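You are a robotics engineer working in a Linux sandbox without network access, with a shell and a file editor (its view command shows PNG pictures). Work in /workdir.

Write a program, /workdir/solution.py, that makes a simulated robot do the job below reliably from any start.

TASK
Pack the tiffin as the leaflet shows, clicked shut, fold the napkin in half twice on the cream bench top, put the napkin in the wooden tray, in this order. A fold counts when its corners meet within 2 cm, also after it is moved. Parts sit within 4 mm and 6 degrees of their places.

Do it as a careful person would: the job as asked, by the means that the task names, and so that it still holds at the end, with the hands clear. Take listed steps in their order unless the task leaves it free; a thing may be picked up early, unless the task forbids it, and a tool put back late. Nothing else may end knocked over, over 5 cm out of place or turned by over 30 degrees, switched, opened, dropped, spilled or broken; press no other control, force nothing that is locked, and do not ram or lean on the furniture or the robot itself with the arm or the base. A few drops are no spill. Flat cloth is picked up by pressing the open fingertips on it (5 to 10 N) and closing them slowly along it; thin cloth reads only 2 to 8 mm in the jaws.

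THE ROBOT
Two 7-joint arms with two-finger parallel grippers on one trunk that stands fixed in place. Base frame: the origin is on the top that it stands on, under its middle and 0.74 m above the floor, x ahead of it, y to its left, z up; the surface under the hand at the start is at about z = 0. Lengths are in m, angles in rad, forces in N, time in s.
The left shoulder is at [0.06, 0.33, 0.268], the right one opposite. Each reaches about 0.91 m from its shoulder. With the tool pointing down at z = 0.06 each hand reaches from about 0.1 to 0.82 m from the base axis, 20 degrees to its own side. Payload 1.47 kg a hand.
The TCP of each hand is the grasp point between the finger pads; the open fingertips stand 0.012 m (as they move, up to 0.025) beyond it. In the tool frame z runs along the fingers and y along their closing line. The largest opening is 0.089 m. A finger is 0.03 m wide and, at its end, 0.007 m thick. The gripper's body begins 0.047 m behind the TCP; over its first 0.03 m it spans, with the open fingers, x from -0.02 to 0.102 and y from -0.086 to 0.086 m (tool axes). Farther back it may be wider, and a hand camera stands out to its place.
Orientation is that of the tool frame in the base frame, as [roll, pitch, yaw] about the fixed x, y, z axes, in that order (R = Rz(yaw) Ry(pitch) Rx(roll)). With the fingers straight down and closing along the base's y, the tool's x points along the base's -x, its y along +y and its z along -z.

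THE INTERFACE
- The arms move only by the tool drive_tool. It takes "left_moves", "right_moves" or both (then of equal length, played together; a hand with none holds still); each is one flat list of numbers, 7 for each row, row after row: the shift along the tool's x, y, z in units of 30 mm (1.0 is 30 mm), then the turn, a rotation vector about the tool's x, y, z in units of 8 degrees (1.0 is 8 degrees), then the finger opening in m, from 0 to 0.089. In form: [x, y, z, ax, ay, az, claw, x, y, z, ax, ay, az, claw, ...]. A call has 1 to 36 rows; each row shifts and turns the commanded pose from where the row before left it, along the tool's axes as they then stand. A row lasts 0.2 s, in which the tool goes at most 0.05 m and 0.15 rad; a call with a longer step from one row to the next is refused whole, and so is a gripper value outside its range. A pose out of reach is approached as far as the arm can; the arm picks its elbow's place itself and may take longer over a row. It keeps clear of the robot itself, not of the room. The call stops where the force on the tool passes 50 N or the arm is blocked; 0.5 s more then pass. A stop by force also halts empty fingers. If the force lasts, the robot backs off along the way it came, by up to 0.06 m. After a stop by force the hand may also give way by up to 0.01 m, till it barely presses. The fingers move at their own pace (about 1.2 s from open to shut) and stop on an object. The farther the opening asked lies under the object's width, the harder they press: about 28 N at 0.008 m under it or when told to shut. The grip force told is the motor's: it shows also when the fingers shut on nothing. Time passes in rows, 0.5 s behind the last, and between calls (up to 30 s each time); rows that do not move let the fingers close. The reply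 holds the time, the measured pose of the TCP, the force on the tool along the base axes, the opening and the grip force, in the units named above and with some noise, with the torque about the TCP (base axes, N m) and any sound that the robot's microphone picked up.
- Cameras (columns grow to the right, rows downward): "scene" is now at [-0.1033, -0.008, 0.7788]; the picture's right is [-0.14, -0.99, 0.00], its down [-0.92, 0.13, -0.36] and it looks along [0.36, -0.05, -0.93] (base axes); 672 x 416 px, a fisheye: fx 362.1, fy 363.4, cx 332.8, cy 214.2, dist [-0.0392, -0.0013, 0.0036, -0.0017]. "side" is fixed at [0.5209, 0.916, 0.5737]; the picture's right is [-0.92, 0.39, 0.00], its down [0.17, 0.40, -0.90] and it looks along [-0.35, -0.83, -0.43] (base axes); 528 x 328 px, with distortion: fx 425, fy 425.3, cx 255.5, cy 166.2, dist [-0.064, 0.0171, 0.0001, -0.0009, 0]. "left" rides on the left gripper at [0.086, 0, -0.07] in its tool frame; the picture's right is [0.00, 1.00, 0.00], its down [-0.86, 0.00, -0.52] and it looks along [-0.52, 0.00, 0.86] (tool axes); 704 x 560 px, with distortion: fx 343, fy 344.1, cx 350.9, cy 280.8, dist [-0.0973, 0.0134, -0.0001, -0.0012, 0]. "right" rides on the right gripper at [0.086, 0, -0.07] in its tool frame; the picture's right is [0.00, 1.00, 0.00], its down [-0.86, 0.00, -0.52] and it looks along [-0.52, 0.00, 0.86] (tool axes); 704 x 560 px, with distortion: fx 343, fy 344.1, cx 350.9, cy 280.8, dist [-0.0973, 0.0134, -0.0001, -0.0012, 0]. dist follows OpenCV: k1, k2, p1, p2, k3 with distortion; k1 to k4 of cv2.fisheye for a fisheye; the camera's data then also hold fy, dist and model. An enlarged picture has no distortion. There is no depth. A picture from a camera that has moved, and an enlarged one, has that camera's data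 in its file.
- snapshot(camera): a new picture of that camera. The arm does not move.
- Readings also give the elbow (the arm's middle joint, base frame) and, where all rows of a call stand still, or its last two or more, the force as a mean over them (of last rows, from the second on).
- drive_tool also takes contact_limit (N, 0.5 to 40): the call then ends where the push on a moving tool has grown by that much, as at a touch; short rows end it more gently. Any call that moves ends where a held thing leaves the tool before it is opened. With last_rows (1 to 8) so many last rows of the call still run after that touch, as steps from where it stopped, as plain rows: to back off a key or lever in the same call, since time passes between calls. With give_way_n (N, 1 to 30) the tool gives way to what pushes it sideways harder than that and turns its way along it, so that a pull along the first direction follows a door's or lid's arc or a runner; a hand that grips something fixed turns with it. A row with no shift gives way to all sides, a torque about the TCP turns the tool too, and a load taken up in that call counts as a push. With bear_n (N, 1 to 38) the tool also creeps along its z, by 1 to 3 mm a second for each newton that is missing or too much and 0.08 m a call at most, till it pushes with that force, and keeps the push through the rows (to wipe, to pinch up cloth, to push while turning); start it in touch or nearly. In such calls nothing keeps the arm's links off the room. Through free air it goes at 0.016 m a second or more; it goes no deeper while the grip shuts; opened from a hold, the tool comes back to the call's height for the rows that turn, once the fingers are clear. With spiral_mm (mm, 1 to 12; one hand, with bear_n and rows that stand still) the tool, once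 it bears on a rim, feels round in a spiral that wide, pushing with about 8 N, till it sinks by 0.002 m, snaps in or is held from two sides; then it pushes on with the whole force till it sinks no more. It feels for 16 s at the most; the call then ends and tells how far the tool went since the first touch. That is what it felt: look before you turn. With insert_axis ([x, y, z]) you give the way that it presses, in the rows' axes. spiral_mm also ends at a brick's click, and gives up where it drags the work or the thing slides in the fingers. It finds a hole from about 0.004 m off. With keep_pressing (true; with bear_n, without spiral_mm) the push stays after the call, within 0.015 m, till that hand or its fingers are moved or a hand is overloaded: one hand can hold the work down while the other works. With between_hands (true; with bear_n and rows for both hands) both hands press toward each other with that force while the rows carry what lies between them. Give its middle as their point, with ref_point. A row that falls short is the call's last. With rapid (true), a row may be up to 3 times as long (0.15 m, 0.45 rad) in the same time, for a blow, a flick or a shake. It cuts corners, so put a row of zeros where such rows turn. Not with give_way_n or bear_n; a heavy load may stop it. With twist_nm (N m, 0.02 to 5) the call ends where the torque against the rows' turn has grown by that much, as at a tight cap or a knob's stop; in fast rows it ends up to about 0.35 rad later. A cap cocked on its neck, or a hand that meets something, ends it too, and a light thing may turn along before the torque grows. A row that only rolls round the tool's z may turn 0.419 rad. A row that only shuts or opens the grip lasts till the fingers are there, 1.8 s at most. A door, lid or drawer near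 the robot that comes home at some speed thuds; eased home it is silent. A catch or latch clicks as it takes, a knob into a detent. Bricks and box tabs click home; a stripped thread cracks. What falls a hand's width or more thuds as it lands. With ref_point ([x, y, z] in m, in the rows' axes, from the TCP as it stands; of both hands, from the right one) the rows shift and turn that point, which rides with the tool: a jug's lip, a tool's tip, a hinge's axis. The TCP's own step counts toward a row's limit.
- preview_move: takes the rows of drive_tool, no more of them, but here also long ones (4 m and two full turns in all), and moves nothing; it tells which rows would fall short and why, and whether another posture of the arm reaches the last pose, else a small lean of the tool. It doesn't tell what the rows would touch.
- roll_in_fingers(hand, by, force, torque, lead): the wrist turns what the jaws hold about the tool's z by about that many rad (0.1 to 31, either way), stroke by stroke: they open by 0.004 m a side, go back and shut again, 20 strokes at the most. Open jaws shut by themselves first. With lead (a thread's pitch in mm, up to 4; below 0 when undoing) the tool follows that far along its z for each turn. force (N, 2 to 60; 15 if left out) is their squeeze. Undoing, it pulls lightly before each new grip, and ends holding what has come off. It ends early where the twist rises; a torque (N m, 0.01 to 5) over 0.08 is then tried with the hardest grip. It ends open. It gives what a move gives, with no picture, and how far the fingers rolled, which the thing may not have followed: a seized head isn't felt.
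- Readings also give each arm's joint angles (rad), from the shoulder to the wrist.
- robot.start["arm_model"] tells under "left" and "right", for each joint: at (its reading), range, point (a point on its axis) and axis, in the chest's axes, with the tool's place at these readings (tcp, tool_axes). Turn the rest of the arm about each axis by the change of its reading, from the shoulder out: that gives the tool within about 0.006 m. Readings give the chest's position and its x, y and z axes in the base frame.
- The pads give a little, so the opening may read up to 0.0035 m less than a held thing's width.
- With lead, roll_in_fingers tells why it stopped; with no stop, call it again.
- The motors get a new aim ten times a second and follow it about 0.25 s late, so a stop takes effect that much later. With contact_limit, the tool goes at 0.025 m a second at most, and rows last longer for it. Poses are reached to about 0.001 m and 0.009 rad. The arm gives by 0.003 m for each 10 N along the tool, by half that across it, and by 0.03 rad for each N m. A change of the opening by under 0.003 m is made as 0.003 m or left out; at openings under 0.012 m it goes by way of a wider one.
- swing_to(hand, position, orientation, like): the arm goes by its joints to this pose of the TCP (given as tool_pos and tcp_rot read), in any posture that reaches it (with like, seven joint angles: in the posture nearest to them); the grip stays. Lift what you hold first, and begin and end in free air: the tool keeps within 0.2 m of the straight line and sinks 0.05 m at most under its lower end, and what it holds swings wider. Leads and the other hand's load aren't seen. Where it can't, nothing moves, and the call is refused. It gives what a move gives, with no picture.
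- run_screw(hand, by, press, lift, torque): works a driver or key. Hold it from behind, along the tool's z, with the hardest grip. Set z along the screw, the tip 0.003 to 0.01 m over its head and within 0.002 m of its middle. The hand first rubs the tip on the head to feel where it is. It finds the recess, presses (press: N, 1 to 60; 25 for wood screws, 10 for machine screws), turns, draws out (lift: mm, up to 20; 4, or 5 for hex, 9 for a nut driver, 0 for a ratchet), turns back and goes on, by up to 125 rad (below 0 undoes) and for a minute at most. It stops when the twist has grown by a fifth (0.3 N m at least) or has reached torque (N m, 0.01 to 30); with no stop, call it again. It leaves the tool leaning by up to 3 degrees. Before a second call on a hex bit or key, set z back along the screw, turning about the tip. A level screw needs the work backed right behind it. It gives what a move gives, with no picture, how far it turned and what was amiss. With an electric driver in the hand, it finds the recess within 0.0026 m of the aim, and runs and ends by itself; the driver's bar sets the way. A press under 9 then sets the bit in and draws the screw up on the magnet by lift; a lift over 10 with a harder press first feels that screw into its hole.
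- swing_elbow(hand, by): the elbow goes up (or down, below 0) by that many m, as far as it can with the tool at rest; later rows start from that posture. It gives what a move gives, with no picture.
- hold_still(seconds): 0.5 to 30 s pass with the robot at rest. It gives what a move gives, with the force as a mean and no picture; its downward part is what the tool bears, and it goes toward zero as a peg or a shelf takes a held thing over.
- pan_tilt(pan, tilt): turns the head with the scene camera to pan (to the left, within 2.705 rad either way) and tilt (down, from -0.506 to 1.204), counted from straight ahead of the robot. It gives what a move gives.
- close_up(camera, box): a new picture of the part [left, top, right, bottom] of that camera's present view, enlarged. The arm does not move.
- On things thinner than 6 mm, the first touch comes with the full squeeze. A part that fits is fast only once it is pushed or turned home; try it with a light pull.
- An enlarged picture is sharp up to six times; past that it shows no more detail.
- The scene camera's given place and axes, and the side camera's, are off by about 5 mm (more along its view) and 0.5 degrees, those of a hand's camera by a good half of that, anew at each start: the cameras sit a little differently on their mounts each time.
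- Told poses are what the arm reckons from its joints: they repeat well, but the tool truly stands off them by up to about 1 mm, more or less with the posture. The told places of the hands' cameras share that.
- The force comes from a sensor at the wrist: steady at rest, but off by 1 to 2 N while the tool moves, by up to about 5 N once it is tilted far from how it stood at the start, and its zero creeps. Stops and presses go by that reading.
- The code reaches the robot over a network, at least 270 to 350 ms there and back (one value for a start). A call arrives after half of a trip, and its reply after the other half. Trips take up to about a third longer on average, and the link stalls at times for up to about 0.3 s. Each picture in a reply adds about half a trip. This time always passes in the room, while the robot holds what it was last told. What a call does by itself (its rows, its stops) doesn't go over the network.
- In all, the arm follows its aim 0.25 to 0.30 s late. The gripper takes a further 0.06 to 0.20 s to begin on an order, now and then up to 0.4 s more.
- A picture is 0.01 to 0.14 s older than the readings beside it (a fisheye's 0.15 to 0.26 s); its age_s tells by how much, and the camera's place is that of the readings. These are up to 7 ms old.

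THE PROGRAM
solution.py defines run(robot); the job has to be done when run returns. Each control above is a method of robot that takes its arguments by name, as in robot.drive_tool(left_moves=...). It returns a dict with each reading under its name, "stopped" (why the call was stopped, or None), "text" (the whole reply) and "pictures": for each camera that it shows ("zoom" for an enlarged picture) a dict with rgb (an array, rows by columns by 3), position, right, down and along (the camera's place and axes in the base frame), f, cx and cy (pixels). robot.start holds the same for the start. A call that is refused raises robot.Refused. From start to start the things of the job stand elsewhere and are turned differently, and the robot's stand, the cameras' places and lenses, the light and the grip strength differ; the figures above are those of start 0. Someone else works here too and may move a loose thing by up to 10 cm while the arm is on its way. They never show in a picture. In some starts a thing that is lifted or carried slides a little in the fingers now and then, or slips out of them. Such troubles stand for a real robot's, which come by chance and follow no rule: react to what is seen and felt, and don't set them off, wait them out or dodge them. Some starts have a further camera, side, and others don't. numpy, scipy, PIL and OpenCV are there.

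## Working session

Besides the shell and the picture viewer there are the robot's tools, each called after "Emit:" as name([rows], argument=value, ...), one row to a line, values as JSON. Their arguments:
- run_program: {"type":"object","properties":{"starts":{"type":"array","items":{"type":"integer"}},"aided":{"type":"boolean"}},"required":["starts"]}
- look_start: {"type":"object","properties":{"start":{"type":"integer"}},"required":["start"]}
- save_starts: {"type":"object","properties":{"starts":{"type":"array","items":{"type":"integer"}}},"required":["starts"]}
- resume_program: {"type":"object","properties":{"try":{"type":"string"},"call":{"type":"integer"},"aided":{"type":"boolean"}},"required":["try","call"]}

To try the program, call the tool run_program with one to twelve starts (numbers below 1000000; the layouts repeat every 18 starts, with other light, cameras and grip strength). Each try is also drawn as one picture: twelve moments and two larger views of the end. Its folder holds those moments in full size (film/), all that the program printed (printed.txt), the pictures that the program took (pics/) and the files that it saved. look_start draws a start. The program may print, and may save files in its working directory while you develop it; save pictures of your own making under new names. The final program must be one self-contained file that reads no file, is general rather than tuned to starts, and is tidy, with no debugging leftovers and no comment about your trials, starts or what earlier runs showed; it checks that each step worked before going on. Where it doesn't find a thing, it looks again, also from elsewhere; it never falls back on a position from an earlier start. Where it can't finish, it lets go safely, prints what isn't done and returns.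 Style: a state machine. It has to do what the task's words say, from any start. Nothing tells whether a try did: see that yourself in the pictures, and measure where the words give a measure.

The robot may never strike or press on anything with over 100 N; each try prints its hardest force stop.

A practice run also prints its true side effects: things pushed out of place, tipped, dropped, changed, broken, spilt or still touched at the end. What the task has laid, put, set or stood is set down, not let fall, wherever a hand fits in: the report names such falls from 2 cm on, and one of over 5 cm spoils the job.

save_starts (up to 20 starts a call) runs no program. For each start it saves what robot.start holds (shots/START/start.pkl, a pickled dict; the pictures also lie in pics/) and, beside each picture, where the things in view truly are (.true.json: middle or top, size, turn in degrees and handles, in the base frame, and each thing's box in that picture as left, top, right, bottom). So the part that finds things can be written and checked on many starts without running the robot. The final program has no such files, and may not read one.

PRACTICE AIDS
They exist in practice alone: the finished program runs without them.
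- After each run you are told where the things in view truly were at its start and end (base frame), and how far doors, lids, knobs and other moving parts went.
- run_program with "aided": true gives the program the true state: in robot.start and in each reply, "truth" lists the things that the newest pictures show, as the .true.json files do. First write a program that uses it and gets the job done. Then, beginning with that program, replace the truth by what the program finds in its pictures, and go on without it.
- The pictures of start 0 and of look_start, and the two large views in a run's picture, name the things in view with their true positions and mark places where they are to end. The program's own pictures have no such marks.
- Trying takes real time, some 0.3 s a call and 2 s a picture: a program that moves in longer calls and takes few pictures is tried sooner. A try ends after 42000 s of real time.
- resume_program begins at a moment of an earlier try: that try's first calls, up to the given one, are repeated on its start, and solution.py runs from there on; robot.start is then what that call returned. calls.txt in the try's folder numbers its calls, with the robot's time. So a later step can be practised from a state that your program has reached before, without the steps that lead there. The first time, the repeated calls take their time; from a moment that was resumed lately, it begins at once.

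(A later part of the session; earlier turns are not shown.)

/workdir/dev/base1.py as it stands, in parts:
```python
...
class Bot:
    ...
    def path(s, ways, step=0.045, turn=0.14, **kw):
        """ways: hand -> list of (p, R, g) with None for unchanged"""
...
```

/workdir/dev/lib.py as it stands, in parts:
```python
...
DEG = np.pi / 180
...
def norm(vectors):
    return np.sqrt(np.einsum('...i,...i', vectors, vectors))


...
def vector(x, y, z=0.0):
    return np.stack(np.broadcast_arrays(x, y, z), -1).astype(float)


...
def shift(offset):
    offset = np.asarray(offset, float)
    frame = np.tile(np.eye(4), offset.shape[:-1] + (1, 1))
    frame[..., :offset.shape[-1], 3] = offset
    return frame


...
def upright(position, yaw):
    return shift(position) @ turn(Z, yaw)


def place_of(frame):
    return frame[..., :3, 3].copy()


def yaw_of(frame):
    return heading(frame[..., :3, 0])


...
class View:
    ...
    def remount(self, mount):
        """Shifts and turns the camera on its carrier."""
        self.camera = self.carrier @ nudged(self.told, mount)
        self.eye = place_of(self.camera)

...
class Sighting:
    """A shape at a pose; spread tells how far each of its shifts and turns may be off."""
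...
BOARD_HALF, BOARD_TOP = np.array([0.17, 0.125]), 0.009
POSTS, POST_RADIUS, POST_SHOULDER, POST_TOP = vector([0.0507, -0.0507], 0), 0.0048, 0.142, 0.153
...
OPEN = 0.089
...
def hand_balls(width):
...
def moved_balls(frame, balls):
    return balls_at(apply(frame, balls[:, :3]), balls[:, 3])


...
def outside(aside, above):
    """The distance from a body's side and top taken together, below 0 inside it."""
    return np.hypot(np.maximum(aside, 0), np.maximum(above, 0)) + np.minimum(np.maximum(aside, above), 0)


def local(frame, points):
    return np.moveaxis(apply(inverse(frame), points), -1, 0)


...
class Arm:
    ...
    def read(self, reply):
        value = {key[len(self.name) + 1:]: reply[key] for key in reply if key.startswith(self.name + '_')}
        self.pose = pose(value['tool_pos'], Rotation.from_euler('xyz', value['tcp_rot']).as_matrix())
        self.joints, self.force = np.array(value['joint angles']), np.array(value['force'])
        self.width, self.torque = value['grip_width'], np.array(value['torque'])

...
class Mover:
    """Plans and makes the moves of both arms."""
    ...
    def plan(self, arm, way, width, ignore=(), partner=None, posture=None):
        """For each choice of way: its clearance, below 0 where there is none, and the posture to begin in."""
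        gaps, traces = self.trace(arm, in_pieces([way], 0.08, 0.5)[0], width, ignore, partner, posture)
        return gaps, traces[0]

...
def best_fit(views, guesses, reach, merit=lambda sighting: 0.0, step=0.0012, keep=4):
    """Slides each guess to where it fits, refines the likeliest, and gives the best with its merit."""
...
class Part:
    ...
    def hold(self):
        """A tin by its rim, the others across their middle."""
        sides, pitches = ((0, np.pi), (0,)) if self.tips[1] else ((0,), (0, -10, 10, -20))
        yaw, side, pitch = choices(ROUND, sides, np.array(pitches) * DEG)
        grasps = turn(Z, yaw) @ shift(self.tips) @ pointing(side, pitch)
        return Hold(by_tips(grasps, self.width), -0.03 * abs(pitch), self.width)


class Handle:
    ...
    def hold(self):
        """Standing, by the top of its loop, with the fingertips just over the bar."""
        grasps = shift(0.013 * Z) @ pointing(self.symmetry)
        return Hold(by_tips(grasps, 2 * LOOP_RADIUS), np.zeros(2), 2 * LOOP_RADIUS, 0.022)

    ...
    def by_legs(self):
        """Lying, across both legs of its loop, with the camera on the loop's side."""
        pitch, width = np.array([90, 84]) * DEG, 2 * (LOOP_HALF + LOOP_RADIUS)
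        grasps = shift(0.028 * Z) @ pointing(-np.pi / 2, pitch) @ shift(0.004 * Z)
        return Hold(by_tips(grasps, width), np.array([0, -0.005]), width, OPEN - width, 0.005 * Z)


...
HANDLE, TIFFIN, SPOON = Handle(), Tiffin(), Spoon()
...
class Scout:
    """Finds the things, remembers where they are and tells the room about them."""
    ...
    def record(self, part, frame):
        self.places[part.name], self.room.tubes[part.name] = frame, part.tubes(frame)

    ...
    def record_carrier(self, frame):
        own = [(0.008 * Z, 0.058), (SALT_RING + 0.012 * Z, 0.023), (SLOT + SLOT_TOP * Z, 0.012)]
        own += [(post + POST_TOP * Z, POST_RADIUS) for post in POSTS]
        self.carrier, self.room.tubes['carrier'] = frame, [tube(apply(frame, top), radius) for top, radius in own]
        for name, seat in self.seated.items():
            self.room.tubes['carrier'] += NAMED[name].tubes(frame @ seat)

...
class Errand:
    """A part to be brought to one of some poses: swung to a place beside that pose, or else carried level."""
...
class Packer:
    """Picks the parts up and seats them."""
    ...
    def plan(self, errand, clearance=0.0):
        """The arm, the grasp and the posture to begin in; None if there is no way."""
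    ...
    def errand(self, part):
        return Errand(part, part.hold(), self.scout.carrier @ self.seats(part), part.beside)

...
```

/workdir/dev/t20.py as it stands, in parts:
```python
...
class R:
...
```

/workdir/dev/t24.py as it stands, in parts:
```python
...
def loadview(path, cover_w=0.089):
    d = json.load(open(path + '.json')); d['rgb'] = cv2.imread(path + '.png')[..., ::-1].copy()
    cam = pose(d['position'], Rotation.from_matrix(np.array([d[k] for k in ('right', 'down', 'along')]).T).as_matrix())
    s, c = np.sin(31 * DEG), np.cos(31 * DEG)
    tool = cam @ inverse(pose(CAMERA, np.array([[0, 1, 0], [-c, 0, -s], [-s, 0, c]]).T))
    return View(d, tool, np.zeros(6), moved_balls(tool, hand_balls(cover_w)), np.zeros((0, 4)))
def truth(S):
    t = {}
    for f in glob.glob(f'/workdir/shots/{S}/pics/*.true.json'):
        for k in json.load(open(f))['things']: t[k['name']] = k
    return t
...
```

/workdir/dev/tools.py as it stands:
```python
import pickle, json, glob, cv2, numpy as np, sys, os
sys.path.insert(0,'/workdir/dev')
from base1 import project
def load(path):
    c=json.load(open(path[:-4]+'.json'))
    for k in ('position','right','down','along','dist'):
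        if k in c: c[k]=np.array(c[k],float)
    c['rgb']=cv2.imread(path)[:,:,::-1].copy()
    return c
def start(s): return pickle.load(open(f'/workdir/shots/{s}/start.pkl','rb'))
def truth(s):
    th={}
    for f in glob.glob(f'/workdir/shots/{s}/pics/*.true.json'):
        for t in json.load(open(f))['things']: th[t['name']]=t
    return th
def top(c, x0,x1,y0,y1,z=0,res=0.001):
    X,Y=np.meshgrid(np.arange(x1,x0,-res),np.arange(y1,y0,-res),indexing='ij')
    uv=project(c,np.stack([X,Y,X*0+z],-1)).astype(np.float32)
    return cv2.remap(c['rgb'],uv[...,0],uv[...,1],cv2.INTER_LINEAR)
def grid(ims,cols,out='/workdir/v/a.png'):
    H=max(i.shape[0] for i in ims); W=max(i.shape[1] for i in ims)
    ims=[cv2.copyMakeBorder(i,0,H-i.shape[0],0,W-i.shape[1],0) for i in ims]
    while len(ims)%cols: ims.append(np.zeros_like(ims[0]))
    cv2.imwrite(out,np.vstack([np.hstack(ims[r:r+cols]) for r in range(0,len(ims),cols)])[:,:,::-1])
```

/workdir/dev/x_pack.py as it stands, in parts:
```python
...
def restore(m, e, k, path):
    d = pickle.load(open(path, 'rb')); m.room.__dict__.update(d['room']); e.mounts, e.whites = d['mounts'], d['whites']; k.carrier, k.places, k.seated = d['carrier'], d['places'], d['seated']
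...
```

Emit:
resume_program(try="085_start6", call=255, aided=true)

```text
start 6: the program ran to its end; ended at 490 s after 20 calls; force stops 0; side effects: none; picture: runs/091_start6/film.png
truly, at the start (base frame, m): tiffin carrier middle [0.325, -0.078, 0.077], turned 115.0 degrees; yellow tin middle [0.459, 0.233, 0.029], turned -90.0 degrees; green tin middle [0.458, 0.113, 0.029], turned -90.0 degrees; red tin middle [0.342, 0.266, 0.029], turned 176.0 degrees; pickle pot middle [0.252, 0.271, 0.022], turned -90.0 degrees; steel cover middle [0.341, 0.114, 0.022], turned -90.0 degrees; tiffin spoon middle [0.201, 0.27, 0.066], turned -90.0 degrees; salt pot middle [0.224, 0.213, 0.027], turned 171.0 degrees; pickle lid middle [0.252, 0.144, 0.016], turned 90.0 degrees; carrying handle middle [0.146, 0.168, 0.007], turned 102.0 degrees; salt lid middle [0.251, 0.076, 0.016], turned 90.0 degrees; napkin middle [0.355, -0.281, 0.014], its own corners [[0.338, -0.331, 0.001], [0.257, -0.277, 0.03], [0.315, -0.147, 0.022], [0.478, -0.305, 0.001]], 39% lying open; cream bench top top [0.332, -0.175, 0.0], turned 90.0 degrees; napkin tray top [0.26, -0.611, 0.005], turned -93.0 degrees; yellow chopping board middle [0.344, 0.174, 0.023], turned -90.0 degrees; leaflet middle [0.577, -0.263, 0.133], turned -92.0 degrees
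truly, at the end (base frame, m): tiffin carrier middle [0.325, -0.078, 0.077], turned 115.0 degrees; yellow tin middle [0.309, -0.098, 0.025], turned -95.0 degrees; green tin middle [0.31, -0.097, 0.061], turned -96.0 degrees; red tin middle [0.31, -0.097, 0.097], turned 170.0 degrees; steel cover middle [0.309, -0.098, 0.126], turned -96.0 degrees; tiffin spoon middle [0.202, 0.27, 0.066], turned -90.0 degrees; salt pot middle [0.38, -0.065, 0.022], turned 180.0 degrees; carrying handle middle [0.146, 0.168, 0.007], turned 102.0 degrees; salt lid middle [0.38, -0.065, 0.037], turned 84.0 degrees; napkin middle [0.355, -0.281, 0.014], its own corners [[0.338, -0.331, 0.001], [0.257, -0.277, 0.03], [0.315, -0.147, 0.022], [0.478, -0.305, 0.001]], 39% lying open; cream bench top top [0.332, -0.175, 0.0], turned 90.0 degrees; napkin tray top [0.26, -0.611, 0.005], turned -93.0 degrees; yellow chopping board middle [0.344, 0.174, 0.023], turned -90.0 degrees
SETBACK handle the fingers met something on the way to the handle
SETBACK handle the fingers met something on the way to the handle
```

```bash
cd /workdir; for r in 089_start4 090_start17 091_start6; do echo == $r; cut -c1-200 runs/$r/log.txt | grep -v '^[0-9]* push'; done; tail -8 runs/091_start6/calls.txt | cut -c1-300; ls runs/091_start6/pics | tail
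```

```text
== 089_start4
0 plan left -25 [ 1.  -0.5  0.   2.8 -0.   1.1  0.5]
498 confirm handle [1, 2, 0] (0.83, 1.0)
500 confirm handle [1, 2, 1] (0.9, 1.0)
507 grip 0.012 [0.6 0.5 2.7] [1.6 3.2 5.7]
509 carry False True
514 held [-1.3 -1.4  0.7] [-0.5  0.1  0.1] 0.54
518 down [0, 0, 3]
532 find handle [-3, 0, -1] (0.82, 0.95)
532 plan left 0 [0.2 0.1 0.  2.3 0.  0.9 0.2]
539 confirm handle [-3, 0, 0] (0.86, 1.0)
541 confirm handle [-3, 0, 1] (0.83, 1.0)
549 grip 0.0796 [-0.1  0.1  0.6] [0.8 0.8 1.3]
551 carry False True
554 held [-0.6 -1.1 -0.9] [ 0.5 -0.6 -0. ] 0.87
559 down [0, 0, 0]
575 find handle [1, -1, -3] (0.82, 0.91)
575 plan left -60 [ 0.3 -0.2  0.   2.6 -0.   0.8 -0.7]
582 confirm handle [0, -1, -2] (0.98, 0.51)
584 confirm handle [0, -1, -2] (0.95, 0.51)
591 grip 0.0097 [-0.   0.3  0.2] [0.5 0.6 0.8]
593 carry True True
593 skim 30 [0, 10, 40, 70, 100, 130, 140, 140, 140, 140, 140, 148, 148]
598 check ([-1, 0], 0.5) 0.64
598 held [ 1.2 -0.8 -1.2] [-1.3 -0.6  0. ] 0.85
603 hover [ 0.6 -0.2 14.3]
610 touch [ 0.4 -0.4  1. ] [0.9 0.7 1.6] 
625 check ([0, 0], 0.7) 0.54
625 seat handle [0, 0, -3] (0.95, 1.0) [-1, 0, 0] true [1, 0, 22] 0
625 DONE handle call 77
625 SETBACK park the hands find no way to move the tiffin  [[0.68, -0.24, 0.22, 2.23, 0.06, 1.18, -1.3], [-0.56, -0.64, 0.26, 1.79, 0.31, 1.46, -0.26]]
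646 SETBACK park the hands find no way to move the tiffin  [[0.67, -0.26, 0.21, 2.1, 0.06, 1.32, -1.31], [-0.56, -0.64, 0.26, 1.79, 0.31, 1.46, -0.26]]
666 SETBACK park the hands find no way to move the tiffin  [[0.67, -0.26, 0.21, 1.96, 0.06, 1.46, -1.3], [-0.56, -0.64, 0.26, 1.79, 0.31, 1.46, -0.26]]
== 090_start17
0 plan left -48 [-2.2  0.1 -0.1  2.6 -2.7 -0.9 -0.3]
528 confirm handle [1, 1, 0] (0.94, 1.0)
530 confirm handle [1, 1, 0] (0.92, 1.0)
537 grip 0.0121 [-0.9  0.2  2.4] [0.2 0.8 0. ]
539 carry False False
REFUSED swing_to was refused: it found no way there; nothing moved
REFUSED swing_to was refused: it found no way there; nothing moved
REFUSED swing_to was refused: it found no way there; nothing moved
REFUSED swing_to was refused: it found no way there; nothing moved
REFUSED swing_to was refused: it found no way there; nothing moved
REFUSED swing_to was refused: it found no way there; nothing moved
547 SETBACK handle there is no clear way for the arm  [[-1.49, -0.3, 0.11, 2.29, -2.43, -0.71, 1.22], [-0.56, -0.63, 0.26, 1.79, 0.31, 1.46, -0.26]]
563 find handle [-1, -1, 1] (0.88, 0.73)
563 plan left 36 [-1.   0.   0.   2.4 -0.1  0.9 -0.3]
570 confirm handle [-2, -1, 0] (0.89, 1.0)
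572 confirm handle [-2, -1, 0] (0.88, 1.0)
579 grip 0.0796 [ 0.3 -0.7  1.1] [ 1.4 -1.7  3.9]
582 carry False True
586 held [-0.8 -0.8 -0.3] [ 0.9 -0.4  0.1] 0.85
590 down [0, 0, 0]
606 find handle [0, 0, -3] (0.8, 0.95)
606 plan left -60 [-0.5 -0.1  0.   2.4 -0.   0.8 -1.6]
614 confirm handle [0, 0, -3] (0.96, 0.51)
616 confirm handle [-1, -1, -2] (0.92, 0.57)
622 grip 0.0095 [-0.1  0.1  0.1] [0.4 0.6 0.1]
624 carry True True
624 skim 30 [0, 0, 0, 0, 0, 20, 50, 80, 110, 140, 140, 140, 140, 140, 148, 148]
630 check ([1, 0], -0.7) 0.62
630 held [ 0.4 -0.5 -0.6] [-0.5 -1.2 -0.4] 0.75
635 hover [-0.4 -0.4 14.3]
638 touch [-0.1 -0.5  1.2] [-0.1  0.7  0.7] 
650 check ([1, 0], -0.6) 0.48
650 seat handle [-1, 0, -3] (0.92, 1.0) [-1, 0, 0] true [0, 0, 22] 0
650 DONE handle call 76
650 site [376, 557, 9] 180
650 plan left 78 [ 0.3 -0.7 -0.   2.5 -0.   1.3  1.6]
658 confirm carrier [-1, 0, -3] (0.93, 1.0)
660 confirm carrier [-1, 0, -3] (0.94, 1.0)
666 grip 0.0095 [0.4 0.3 0.5] [ 2.8 -0.1  0.2]
668 carry True True
668 skim 172 [0, 0, 0, 0, 0, 0, 0, 0, 0, 0, 0, 0, 0, 0, 0, 0, 0]
673 held [-0.4 -1.2  0.6] [-1.   0.3 -0.1] 0.81
677 down [0, 1, 2]
680 DONE park call 91
680 plan left -89 [-1.5  0.6  0.1  1.6  0.1  1.9 -3. ]
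686 confirm spoon [1, 0, 0] (0.72, 1.0)
688 confirm spoon [1, 0, 0] (0.66, 1.0)
694 grip 0.0024 [-0.7  0.3  0.3] [-1.3  0.1  0.3]
696 carry False True
698 check ([0, 0], -0.5) 0.73
698 check ([0, 0], -0.5) 0.73 [-0.4  0.5  0. ]
707 touch [-2.  -2.4 32.2] [ 0.7 -0.1  1. ] 64
712 swept [ 1.4  0.8 28.6] [ 0.3 -2.7  2. ]
714 upright [ 1.5  0.5 28. ] [-0.2  0.3  0.6]
718 in [ 1.3  0.8 -0.1] [ 0.  -0.2  1. ]
731 check ([0, 1], -0.2) 0.58
731 seat spoon [1, -1, 0] (0.92, 1.0) [0, 2, 0] true [-4, -2, 53] 1
731 DONE spoon call 117
== 091_start6
0 plan left 11 [ 0.8 -0.1 -0.1  2.6 -2.9 -0.7 -2.4]
471 confirm handle [-2, -1, 0] (0.91, 1.0)
473 confirm handle [-1, -1, 0] (0.92, 1.0)
477 met [1, 0, -7] [0.3 0.7 0.5] [0, 12, 28]
477 SETBACK handle the fingers met something on the way to the handle  [[0.68, 0.12, 0.04, 2.67, -2.86, -0.46, -2.47], [-0.56, -0.64, 0.26, 1.79, 0.3, 1.46, -0.26]]
479 plan left 11 [ 0.8 -0.1 -0.1  2.6 -3.  -0.7 -2.3]
481 confirm handle [-2, -1, 0] (0.92, 1.0)
483 confirm handle [-1, -1, 1] (0.91, 1.0)
488 met [0, 1, -6] [-0.6  0.9  1. ] [0, 12, 28]
488 SETBACK handle the fingers met something on the way to the handle  [[0.68, 0.12, 0.06, 2.67, -2.87, -0.45, -2.44], [-0.56, -0.64, 0.26, 1.79, 0.3, 1.46, -0.26]]
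268 481.2 s swing_to
269 481.5 s close_up
270 483.2 s drive_tool
271 483.5 s close_up
272 484.8 s drive_tool
273 488.0 s drive_tool
274 488.3 s snapshot
275 490.0 s drive_tool
302_zoom.json
302_zoom.png
305_left.json
305_left.png
308_zoom.json
308_zoom.png
310_zoom.json
310_zoom.png
314_left.json
314_left.png
```

View /workdir/runs/091_start6/pics/314_left.png

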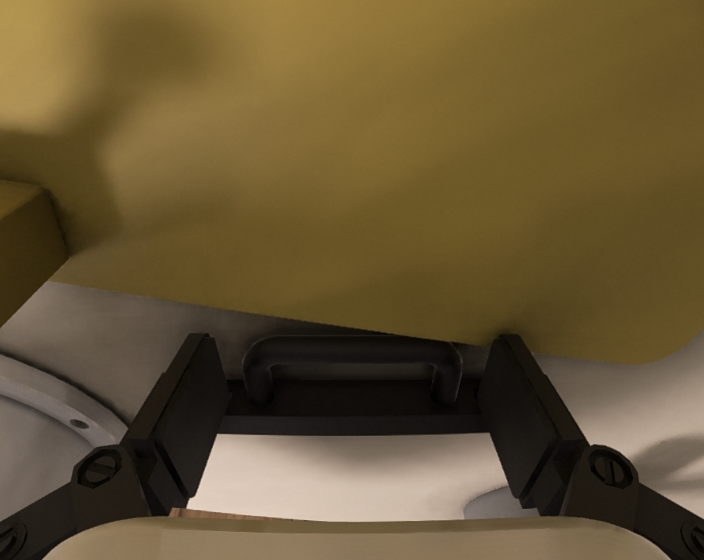

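```bash
cd /workdir; ls runs/091_start6 runs/091_start6/film; cat runs/091_start6/pics/314_left.json | head -c 900; cat dev/sv.py
```

```text
runs/091_start6:
calls.txt
film
film.png
log.txt
pics
printed.txt
solution.py

runs/091_start6/film:
00_460s.png
01_460s.png
02_460s.png
03_485s.png
04_485s.png
05_485s.png
06_485s.png
07_485s.png
08_485s.png
09_490s.png
10_490s.png
11_490s.png
{"position": [0.2569, 0.1894, 0.0779], "right": [0.1983, -0.9801, 0.0047], "down": [-0.7532, -0.1493, 0.6407], "along": [-0.6273, -0.1305, -0.7678], "f": 343.0, "cx": 350.9, "cy": 280.8, "fy": 344.1, "dist": [-0.0973, 0.0134, -0.0001, -0.0012, 0], "model": "radial", "age_s": 0.027}import sys,time; sys.path.insert(0,'/workdir/dev')
from tools import grid,glob,pickle,start,truth as truth0
from lib import *
np.set_printoptions(precision=4,suppress=True,linewidth=170)
def survey(path):
    data,t=pickle.load(open(path,'rb'))
    vs=[]
    for n,p,c,cov in data:
        v=View(p,c,np.zeros(6),cov,np.zeros((0,4))); v.name=n; vs.append(v)
    return vs,t
def show(view,sights,scale=1,crop=None):
    im=cv2.resize(view.rgb,None,fx=scale,fy=scale,interpolation=cv2.INTER_CUBIC)
    for s in sights:
        P=s.outline(view)[0]
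        for u,v in view.project(P): cv2.circle(im,(int(((u+.5)*scale-.5)*16),int(((v+.5)*scale-.5)*16)),9,(0,255,0),-1,cv2.LINE_AA,4)
    return im
SETS=sorted(glob.glob('/workdir/runs/*/survey.pkl'))
```

```bash
cd /workdir/dev; cat > t34.py <<'E'
from t20 import *
exec(open('/workdir/dev/x_pack.py').read())
def load(S,path):
    m=Mover(R(S%18)); k=Scout(m,None); p=Packer(m,None,k)
    class E: pass
    restore(m,E(),k,path); p.note=print; return m,k,p
if __name__=='__main__':
    m,k,p=load(6,'/workdir/runs/085_start6/state_cover.pkl')
    print('board',m.room.board[:2,3],yaw_of(m.room.board)/DEG, truth0(6)['yellow chopping board'])
    h=HANDLE.by_legs(); place=k.places['handle']
    op=moved_balls(place@shift(h.entry)@h.grasps,hand_balls(OPEN))
    x,y,z=local(m.room.board,op[...,:3]); print(np.round(1000*(outside(abs(x)-BOARD_HALF[0],abs(y)-BOARD_HALF[1])-op[...,3])[:,[0,1,13,14]],1), np.round(1000*(z-op[...,3])[:,[0,1,13,14]],1))
    m,k,p=load(4,'/workdir/runs/089_start4/state_handle.pkl')
    start,seat=k.carrier,k.seated['handle']
    for yaw in (180,165,-165,150,0):
        site=m.room.board@upright(vector(0.07,0.04,BOARD_TOP),yaw*DEG)
        k.record_carrier(site); a=[p.plan(p.errand(SPOON),c) is not None for c in (0.002,0.001,0)]
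        k.record_carrier(start); k.record(TIFFIN,start@seat); b=p.plan(Errand(TIFFIN, TIFFIN.hold(), site[None] @ seat, height=POST_SHOULDER + 0.03))
        print(yaw,a,b is not None)
    print(seat)
E
python3 t34.py
```

```text
board [0.35  0.163] -0.18959963366071114 {'name': 'yellow chopping board', 'centre': [0.344, 0.174, 0.023], 'size': [0.25, 0.34, 0.045], 'yaw': -90.0, 'tilt': 0, 'foot_top_z': [0.0, 0.045], 'box': [297, -32, 611, 286]}
[[15.5  3.9 34.3 22.7]
 [15.   3.7 33.8 22.6]] [[4.3 2.2 5.2 3.1]
 [4.8 1.5 5.8 2.4]]
180 [False, True, True] True
165 [False, True, True] True
-165 [False, True, True] True
150 [False, True, True] True
0 [False, True, True] True
[[-1.    -0.003 -0.     0.001]
 [ 0.003 -1.     0.    -0.   ]
 [-0.     0.     1.     0.142]
 [ 0.     0.     0.     1.   ]]
```

```bash
cd /workdir; cat src/20_see.py src/25_shapes.py; cat dev/t24.py | head -22
```

```text
# ------------------------------------------------------------------ seeing

class View:
    """A picture, its camera, and the parts of the robot that may be in the way."""

    def __init__(self, picture, carrier, mount, cover, load):
        self.picture, self.rgb = picture, np.asarray(picture['rgb'], np.uint8)
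        axes = np.array([picture[key] for key in ('right', 'down', 'along')]).T
        self.carrier, self.told = carrier, inverse(carrier) @ pose(picture['position'], axes)
        self.remount(mount)
        self.cover, self.load = cover[norm(cover[:, :3] - self.eye) > cover[:, 3] + 0.012], load
        self.tones = cv2.GaussianBlur(np.log(self.rgb.astype(np.float32) + 20), (0, 0), 0.9)
        self.grain = 0.003 + 3 * np.median(norm(self.tones[1:, :] - self.tones[:-1, :]))
        self.edges = edge_field(self.tones, self.grain)

    def remount(self, mount):
        """Shifts and turns the camera on its carrier."""
        self.camera = self.carrier @ nudged(self.told, mount)
        self.eye = place_of(self.camera)

    def project(self, points):
        lens, local = self.picture, (points - self.eye) @ self.camera[:3, :3]
        x, y, depth = local[..., 0], local[..., 1], np.maximum(local[..., 2], 1e-3)
        if lens.get('model') == 'fisheye':
            away = np.hypot(x, y) + 1e-12
            angle = np.arctan2(away, depth)
            gain = angle * np.polyval([*lens['dist'][::-1], 1], angle ** 2) / away
            x, y = x * gain, y * gain
        else:
            k1, k2, p1, p2, k3 = lens.get('dist', np.zeros(5))
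            x, y = np.clip(x / depth, -9, 9), np.clip(y / depth, -9, 9)
            square = x * x + y * y
            gain = np.polyval([k3, k2, k1, 1], np.minimum(square, 3))
            x, y = (x * gain + 2 * p1 * x * y + p2 * (square + 2 * x * x),
                    y * gain + 2 * p2 * x * y + p1 * (square + 2 * y * y))
        return np.stack([lens['cx'] + lens['f'] * x, lens['cy'] + lens.get('fy', lens['f']) * y], -1)

    def scale(self, point):
        """Pixels for a metre at this point."""
        return self.picture['f'] / max((point - self.eye) @ self.camera[:3, 2], 0.03)

    def inside(self, pixels):
        return ((pixels > 3) & (pixels < np.array(self.rgb.shape[1::-1]) - 4)).all(-1)

    def sees(self, points, held=False):
        balls = self.cover if held else np.vstack([self.cover, self.load])
        rays, centres = points - self.eye, balls[:, :3] - self.eye
        lengths = norm(rays)[:, None]
        along = rays @ centres.T / lengths
        nearest = np.clip(along, 0, lengths)
        aside = norm(centres) ** 2 - 2 * nearest * along + nearest ** 2
        return (aside > (balls[:, 3] + 0.002) ** 2).all(1) & self.inside(self.project(points))

    def colours(self, points):
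        return sample(self.rgb, self.project(points)).astype(float)

    def flattened(self, grid):
        """The picture redrawn on a grid of points, and where it really shows them."""
        coarse = grid[::4, ::4]
        seen = self.sees(coarse.reshape(-1, 3)).reshape(coarse.shape[:2]).astype(np.uint8)
        seen = cv2.resize(cv2.erode(seen, None), grid.shape[1::-1], interpolation=cv2.INTER_NEAREST)
        return self.colours(grid).astype(np.float32), seen > 0


def nudged(frame, change):
    return shift(place_of(frame) + change[:3]) @ spin(change[3:]) @ turn_of(frame)


def sample(image, pixels):
    flat = np.asarray(pixels, np.float32).reshape(-1, 2)
    padded = np.resize(flat, (len(flat) // 1024 + 1, 1024, 2))
    values = cv2.remap(image, padded, None, cv2.INTER_LINEAR, borderMode=cv2.BORDER_REPLICATE)
    return values.reshape(-1, *image.shape[2:])[:len(flat)].reshape(*pixels.shape[:-1], *image.shape[2:])


def edge_field(tones, grain):
    """Cosine and sine of twice each pixel's edge direction, fading where the edge is within the grain."""
    dx, dy = (cv2.Sobel(tones, cv2.CV_32F, *order) / 8 for order in ((1, 0), (0, 1)))
    xx, yy, xy = (dx * dx).sum(2), (dy * dy).sum(2), (dx * dy).sum(2)
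    return np.dstack([xx - yy, 2 * xy]) / (xx + yy + np.float32(grain) ** 2)[..., None]


def level_grid(low, high, height, pitch):
    x, y = np.meshgrid(np.arange(low[0], high[0], pitch), np.arange(low[1], high[1], pitch))
    return np.dstack([x, y, np.full_like(x, height)])


def peaks(scores, count, spacing):
    """Row and column of the highest local maxima."""
    scores = scores.astype(np.float32)
    rows, columns = np.nonzero(scores == cv2.dilate(scores, np.ones((2 * spacing + 1,) * 2, np.uint8)))
    return [(rows[i], columns[i]) for i in np.argsort(-scores[rows, columns])[:count]]


def find_circles(view, low, high, height, radii, count):
    """Likely middles of level, concentric circles."""
    pitch = 0.00125
    grid = level_grid(low, high, height, pitch)
    image, seen = view.flattened(grid)
    field = edge_field(cv2.GaussianBlur(np.log(image + 20), (0, 0), 1.0), view.grain) * seen[..., None]
    reach = int(max(radii) / pitch) + 3
    y, x = np.mgrid[-reach:reach + 1, -reach:reach + 1] * pitch
    band = sum(np.exp(-0.5 * ((np.hypot(x, y) - radius) / pitch) ** 2) for radius in radii)
    twice = 2 * np.arctan2(y, x)
    scores = sum(cv2.filter2D(field[..., i], -1, band * wave(twice) / band.sum(), borderType=cv2.BORDER_CONSTANT)
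                 for i, wave in enumerate((np.cos, np.sin)))
    return [grid[peak] for peak in peaks(scores, count, 6)]


def find_pattern(values, grid, pattern, reach, yaws, count=1):
    """Poses on the grid at which the values look most like pattern(x, y), with their scores."""
    pitch = grid[0, 1, 0] - grid[0, 0, 0]
    y, x = np.mgrid[-int(reach / pitch):int(reach / pitch) + 1, -int(reach / pitch):int(reach / pitch) + 1] * pitch
    scores = []
    for yaw in yaws:
        kernel = pattern(x * np.cos(yaw) + y * np.sin(yaw), y * np.cos(yaw) - x * np.sin(yaw)).astype(np.float32)
        kernel /= np.where(kernel > 0, kernel[kernel > 0].sum(), 1e-9 - kernel[kernel < 0].sum())
        scores.append(cv2.filter2D(values.astype(np.float32), -1, kernel, borderType=cv2.BORDER_CONSTANT))
    best, which = np.max(scores, 0), np.argmax(scores, 0)
    return [(best[peak], upright(grid[peak], yaws[which[peak]])) for peak in peaks(best, count, 5)]


# Outlines are rows of a point, the line's direction there and a weight. A shape
# is a function that gives the outline as seen from an eye, in the thing's own frame.

def lines(points, directions, weights=1.0):
    points = np.asarray(points, float)
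    return np.c_[points, unit(np.broadcast_to(directions, points.shape)), np.broadcast_to(weights, len(points))]


def circle(radius, centre, weight=1.0):
    count = int(np.clip(radius / 0.0005, 10, 64))
    outward = towards(np.arange(count) * 2 * np.pi / count)
    return lines(centre + radius * outward, np.cross(Z, outward), weight)


def polygon(corners, count, weight=1.0):
    corners, shares = np.array(corners, float), (np.arange(count)[:, None] + 0.5) / count
    return np.vstack([lines(a + shares * (b - a), b - a, weight) for a, b in zip(corners, np.roll(corners, -1, 0))])


def rectangle(centre, half_x, half_y, count, weight=1.0):
    return polygon(centre + np.array([[1, 1, 0], [-1, 1, 0], [-1, -1, 0], [1, -1, 0]]) * [half_x, half_y, 0],
                   count, weight)


def rod(eye, path, radius):
    along = unit(np.gradient(path, axis=0))
    aside = unit(np.cross(along, eye - path))
    return np.vstack([lines(path + side * radius * aside, along) for side in (1, -1)])


def block(eye, centre, half):
    """The outer contour of a box."""
    faces, found = eye - centre, []
    for a, one, two in product(range(3), (1, -1), (1, -1)):
        b, c = (a + 1) % 3, (a + 2) % 3
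        count = max(3, int(half[a] / 0.003))
        points = np.zeros((count, 3))
        points[:, a], points[:, b], points[:, c] = (np.arange(count) + 0.5) / count * 2 - 1, one, two
        if (one * faces[b] > half[b]) != (two * faces[c] > half[c]):
            found.append(lines(centre + points * half, np.eye(3)[a]))
    return np.vstack(found)


def can(eye, radius, foot, height, bevel=0.0003):
    """An upright cylinder: its top edge, the near half of its bottom edge, and its flanks."""
    top, bottom = circle(radius - bevel, foot + height * Z), circle(radius, foot, 0.6)
    near = ((bottom[:, :2] - foot[:2]) * (eye[:2] - bottom[:, :2])).sum(1) > 0
    away = norm(eye[:2] - foot[:2])
    spread = np.arccos(min(1.0, radius / (away + 1e-9)))
    heights = np.arange(0.004, height - 0.002, 0.005)[:, None] * Z
    flanks = [lines(foot + radius * towards(heading(eye - foot) + side * spread) + heights, Z,
                    np.clip(away / radius - 1.3, 0, 1)) for side in (1, -1)]
    return np.vstack([top, bottom[near], *flanks])


def unscreened(eye, outline, radius, foot, height):
    """The outline without what an upright cylinder hides."""
    start, ray = outline[:, :3] - foot, eye - outline[:, :3]
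    limit = (height - start[:, 2]) / np.where(ray[:, 2] > 1e-6, ray[:, 2], 1e-6)
    share = np.clip(-(start[:, :2] * ray[:, :2]).sum(1) / (norm(ray[:, :2]) ** 2 + 1e-12), 0, np.maximum(limit, 0))
    return outline[(limit < 0) | (norm(start[:, :2] + share[:, None] * ray[:, :2]) > radius)]


@dataclass
class Sighting:
    """A shape at a pose; spread tells how far each of its shifts and turns may be off."""
    shape: object
    pose: np.ndarray
    spread: tuple = (0.005, 0.005, 0.0005, 0.002, 0.002, 0.05)
    held: bool = False

    def outline(self, view):
        """Points in the base frame, the picture's directions across the lines there, and weights."""
        own = self.shape(apply(inverse(self.pose), view.eye))
        points, along = apply(self.pose, own[:, :3]), own[:, 3:6] @ self.pose[:3, :3].T
        keep = view.sees(points, self.held) & (own[:, 6] > 0)
        points, along = points[keep], along[keep]
        across = unit(view.project(points + 1e-4 * along) - view.project(points))[:, ::-1] * [1, -1]
        return points, across, own[keep, 6], own[:, 6].sum()

    def scores(self, views, shifts, slack=0.0):
        """How well the outline lies on edges of the pictures, up to 1, for each shift."""
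        total, count = np.zeros(len(shifts)), 1e-9
        for view in views:
            points, across, weights, whole = self.outline(view)
            if len(points):
                blur = slack * view.scale(points.mean(0))
                edges = cv2.GaussianBlur(view.edges, (0, 0), blur) if blur > 0.5 else view.edges
                twice = np.c_[across[:, 0] ** 2 - across[:, 1] ** 2, 2 * across[:, 0] * across[:, 1]]
                total += (sample(edges, view.project(points + shifts[:, None])) * twice).sum(2) @ weights
                count += weights.sum()
        return total / max(count, 0.5 * whole)

    def score(self, views):
        return self.scores(views, np.zeros((1, 3)))[0]

    def scan(self, views, reach, step=0.0012):
        """Shifts the sighting level, to where its outline fits best."""
        shifts = level_grid((-reach, -reach), (reach + 1e-6, reach + 1e-6), 0, step).reshape(-1, 3)
        scores = self.scores(views, shifts, step / 2)
        self.pose = shift(shifts[scores.argmax()]) @ self.pose
        return scores.max()


def edges_near(view, pixels, across, reach):
    """For each pixel, how far across its line the likeliest edge lies, and how distinct that is."""
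    step = max(0.5, reach / 10)
    offsets = np.arange(-reach - 2 * step, reach + 2.01 * step, step)
    profile = np.mean([sample(view.tones, (pixels + aside * across[:, ::-1] * [1, -1])[:, None]
                              + offsets[:, None] * across[:, None]) for aside in (-2, 0, 2)], axis=0)
    slope = norm(profile[:, 2:] - profile[:, :-2]) / (2 * step)
    before, at, after = slope[:, :-2], slope[:, 1:-1], slope[:, 2:]
    merit = np.minimum(at, 6 * view.grain) * np.exp(-(offsets[2:-2] / reach) ** 2) * (at >= before) * (at > after)
    best = np.arange(len(pixels)), merit.argmax(1)
    fine = 0.5 * (before[best] - after[best]) / (before[best] - 2 * at[best] + after[best] - 1e-9)
    return (offsets[2:-2][best[1]] + step * np.clip(fine, -1, 1),
            np.clip(at[best] / view.grain - 0.4, 0, 1) * (merit[best] > 0))


def fit(views, sightings, reach=0.003, mount=None):
    """Moves the sightings onto the edges of the pictures. Given a mount, that is fitted too and returned."""
    spreads = np.concatenate([sighting.spread for sighting in sightings] + [[0.003] * 3 + [0.005] * 3])
    moved = np.zeros(len(spreads))
    for share in (1, 1, 0.6, 0.6, 0.35, 0.35, 0.2, 0.2, 0.2):
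        for view in views if mount is not None else ():
            view.remount(mount)
        normal, right = np.diag(spreads ** -2.0), -moved / spreads ** 2
        for view, (i, sighting) in product(views, enumerate(sightings)):
            points, across, weights, _ = sighting.outline(view)
            if len(points) < 4:
                continue
            pixels, scale = view.project(points), view.scale(points.mean(0))
            window = max(2.0, share * reach * scale)
            misses, clarity = edges_near(view, pixels, across, window)
            weights = weights * clarity / (1 + (2.5 * misses / window) ** 2) / (0.5 + 0.0005 * scale) ** 2
            pull = np.array([((view.project(points + 1e-5 * axis) - pixels) * across).sum(1) / 1e-5
                             for axis in (X, Y, Z)]).T
            jacobian = np.zeros((len(points), len(spreads)))
            jacobian[:, 6 * i:6 * i + 6] = np.c_[pull, np.cross(points - sighting.pose[:3, 3], pull)]
            if mount is not None:
                axes = view.carrier[:3, :3]
                jacobian[:, -6:] = -np.c_[pull @ axes, np.cross(points - view.eye, pull) @ axes]
            normal += jacobian.T * weights @ jacobian
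            right += jacobian.T @ (weights * misses)
        step = np.linalg.solve(normal, right)
        moved += step
        for sighting, change in zip(sightings, step.reshape(-1, 6)):
            sighting.pose = nudged(sighting.pose, change)
        if mount is not None:
            mount = mount + step[-6:]
    return mount


# ------------------------------------------------------ the things' shapes

LEAFLET_HALF, LEAFLET_LENGTH, LEAFLET_LEAN, LEAFLET_TOP = 0.21, 0.3, 30 * DEG, 0.266
TRAY_HALF, TRAY_WALL, TRAY_TOP, TRAY_FLOOR = 0.113, 0.008, 0.022, 0.005
BOARD_HALF, BOARD_TOP = np.array([0.17, 0.125]), 0.009
POSTS, POST_RADIUS, POST_SHOULDER, POST_TOP = vector([0.0507, -0.0507], 0), 0.0048, 0.142, 0.153
SALT_RING, SLOT, SLOT_TOP = vector(0, -0.0785), vector(0.0744, 0), 0.035
TIN_RADIUS, TIN_PITCH = 0.043, 0.036
BAR_HALF, LOOP_HALF, LOOP_TOP, LOOP_RADIUS = np.array([0.061, 0.009, 0.0058]), 0.035, 0.036, 0.0044
LYING = shift(0.01 * Z) @ turn(X, 99 * DEG)
BOWL, BOWL_SIZE, HOLDER = 0.093 * Z, np.array([0.0104, 0.0135, 0.0135]), vector(-0.1475, 0.095, 0.013)
STANDING = 0.005, 0.005, 1e-5, 1e-5, 1e-5, 0.05

# Hue (middle and spread, degrees), then the ranges of saturation and brightness, beside the bench's white.
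COLOURS = {'yellow': (42, 14, 0.45, 1, 0.1, 9), 'green': (110, 54, 0.25, 1, 0.05, 9), 'red': (3, 22, 0.3, 1, 0.1, 9),
           'blue': (218, 24, 0.22, 1, 0.05, 9), 'orange': (22, 12, 0.3, 1, 0.3, 9), 'pale': (0, 180, 0, 0.22, 0.3, 9),
           'black': (0, 180, 0, 1, 0, 0.4), 'steel': (0, 180, 0, 0.4, 0.25, 9),
           'board': (50, 8, 0.28, 0.75, 0.4, 9), 'wood': (31, 9, 0.33, 0.72, 0.25, 9)}


def has_colour(colours, white, name):
    hue, spread, dull, vivid, dark, bright = COLOURS[name]
    hsv = cv2.cvtColor((colours / white).astype(np.float32).reshape(-1, 1, 3), cv2.COLOR_RGB2HSV)
    h, s, v = np.moveaxis(hsv.reshape(colours.shape), -1, 0)
    return (abs(wrap((h - hue) * DEG)) <= spread * DEG) & (s >= dull) & (s <= vivid) & (v >= dark) & (v <= bright)


def leaflet_shape(eye):
    """The sheet's edges and its printed frame; the origin is the middle of its foot, x runs behind it."""
    up = vector(np.sin(LEAFLET_LEAN), 0, np.cos(LEAFLET_LEAN))
    rows = [lines(np.outer(np.linspace(-0.2, 0.2, 30), Y) + rise * up, Y) for rise in (0, 0.097, 0.1845, 0.2715, 0.3)]
    columns = [lines(np.outer(np.linspace(low, 0.27, 20), up) + aside * Y, up)
               for aside, low in ((-0.21, 0.01), (-0.101, 0.1), (0, 0.1), (0.101, 0.01), (0.21, 0.01))]
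    return np.vstack(rows + columns) + [0, 0, 0.004, 0, 0, 0, 0]


def straight_sides(half_x, half_y, height):
    outline = rectangle(height * Z, half_x, half_y, 40)
    return outline[(abs(outline[:, 0]) < half_x - 0.02) | (abs(outline[:, 1]) < half_y - 0.02)]


def board_shape(eye):
    return straight_sides(*BOARD_HALF, BOARD_TOP)


def tray_shape(eye):
    return straight_sides(TRAY_HALF, TRAY_HALF, TRAY_TOP)


def slot_shape(eye):
    return np.vstack([rectangle(SLOT + SLOT_TOP * Z, *size) for size in ((0.0055, 0.011, 5), (0.0017, 0.007, 4))])


def carrier_shape(eye, stack=0.0, bare_posts=True):
    """The carrier, with tins up to this height. These have some play, and so they count less."""
    found = [circle(0.058, 0.004 * Z), circle(0.023, SALT_RING + 0.011 * Z, 0.4 if stack else 1), slot_shape(eye)]
    for post in POSTS:
        flanks = rod(eye, post + np.outer(np.linspace(0.015, POST_SHOULDER - 0.003, 25), Z), POST_RADIUS)
        flanks[:, 6] = np.clip(4 * norm((eye - post)[:2]) / eye[2] - 0.2, 0, 1)
        found += [flanks, circle(0.0018, post + POST_TOP * Z)]
        found += [circle(POST_RADIUS, post + POST_SHOULDER * Z, 1.5)] * bare_posts
    if stack:
        return np.vstack([unscreened(eye, np.vstack(found), TIN_RADIUS, 0 * Z, stack),
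                          can(eye, TIN_RADIUS, 0.008 * Z, stack - 0.008) * [1, 1, 1, 1, 1, 1, 0.4]])
    return np.vstack(found + [circle(0.045, 0.007 * Z), circle(0.0405, 0.007 * Z), circle(0.0194, SALT_RING + 0.011 * Z)])
import sys, pickle, glob, json
exec(open('/workdir/dev/lib.py').read()); np.set_printoptions(precision=1, suppress=True, linewidth=200)
def loadview(path, cover_w=0.089):
    d = json.load(open(path + '.json')); d['rgb'] = cv2.imread(path + '.png')[..., ::-1].copy()
    cam = pose(d['position'], Rotation.from_matrix(np.array([d[k] for k in ('right', 'down', 'along')]).T).as_matrix())
    s, c = np.sin(31 * DEG), np.cos(31 * DEG)
    tool = cam @ inverse(pose(CAMERA, np.array([[0, 1, 0], [-c, 0, -s], [-s, 0, c]]).T))
    return View(d, tool, np.zeros(6), moved_balls(tool, hand_balls(cover_w)), np.zeros((0, 4)))
def truth(S):
    t = {}
    for f in glob.glob(f'/workdir/shots/{S}/pics/*.true.json'):
        for k in json.load(open(f))['things']: t[k['name']] = k
    return t
def true_carrier(t):
    t = t['tiffin carrier']; return upright([*t['centre'][:2], t['foot_top_z'][0]], t['yaw'] * DEG) @ shift([-0.011, 0.0218, 0])
def draw(view, sights, out, k=2):
    im = cv2.resize(view.rgb[..., ::-1], None, fx=k, fy=k, interpolation=cv2.INTER_CUBIC)
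    for s in sights:
        for p in view.project(s.outline(view)[0]): cv2.circle(im, tuple(np.round((p + .5) * k - .5).astype(int)), 1, (0, 255, 0), -1)
    cv2.imwrite(out, im)
if __name__ == '__main__':
    t = truth(4); C = true_carrier(t); R = '/workdir/runs/079_start4/pics/'
```

```bash
cd /workdir/dev; cat > t35.py <<'E'
from t24 import *
import os
for run in sorted(glob.glob('/workdir/runs/08[45]_start*')):
    S=int(run.split('start')[-1]); p=run+'/state_search.pkl'
    if not os.path.exists(p): continue
    d=pickle.load(open(p,'rb')); t=truth(S%18); k=t.get('yellow chopping board',{'centre':[0.302,0.525] if S%18==17 else [0.35,0.475],'yaw':-90})
    plain=[f[:-4] for f in sorted(glob.glob(run+'/pics/*_left.png'))]
    plain=[f for f in plain if 0.3<json.load(open(f+'.json'))['position'][2]<0.53][-3:] if 0 else plain
    views=[loadview(f) for f in plain]; views=[v for v in views if abs(v.eye[2]-0.39)<0.07 or abs(v.eye[2]-0.45)<0.07][:4]
    views=[v for v in views if norm((v.eye-place_of(d['room']['board']))[:2])<0.25][:3]
    for v in views: v.remount(d['mounts']['left'])
    b=d['room']['board']; s,merit=best_fit(views,[Sighting(board_shape,b)],0.02,step=0.002)
    e=lambda f,k,off=90:(np.round(1000*(f[:2,3]-k['centre'][:2])),round((yaw_of(f)/DEG-k['yaw']-off+45)%90-45,1))
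    print(S,len(views),'board',*e(b,k),'->',*e(s.pose,k),round(merit,2),'tray',*e(d['room']['tray'],{'centre':t['napkin tray']['top'],'yaw':t['napkin tray']['yaw']}))
E
python3 t35.py
```

```text
1 3 board [2. 1.] -0.3 -> [-1.  1.] 0.1 0.74 tray [ 0. -5.] -0.5
15 3 board [11. -6.] 0.3 -> [3. 0.] 0.3 0.78 tray [12. -4.] 0.6
17 3 board [ 4. -8.] -0.1 -> [0. 0.] 0.1 0.67 tray [ 4. -5.] -0.8
4 3 board [6. 2.] -0.1 -> [ 0. -1.] 0.3 0.82 tray [ 5. -2.] -0.1
8 3 board [ -1. -14.] 2.7 -> [-3.  1.] 1.5 0.7 tray [-4. -5.] 1.0
15 3 board [11. -6.] 0.2 -> [ 3. -0.] 0.2 0.78 tray [12. -4.] 0.6
17 3 board [ 4. -8.] -0.1 -> [0. 0.] -0.0 0.67 tray [ 4. -6.] -0.3
19 3 board [2. 2.] -0.5 -> [-1. -1.] -0.2 0.76 tray [10.  3.] 0.6
4 3 board [7. 2.] -0.1 -> [ 0. -1.] -0.2 0.83 tray [ 4. -2.] -0.2
6 3 board [  6. -11.] -0.2 -> [ 1. -0.] -0.8 0.75 tray [-10.  -2.] -1.3
```

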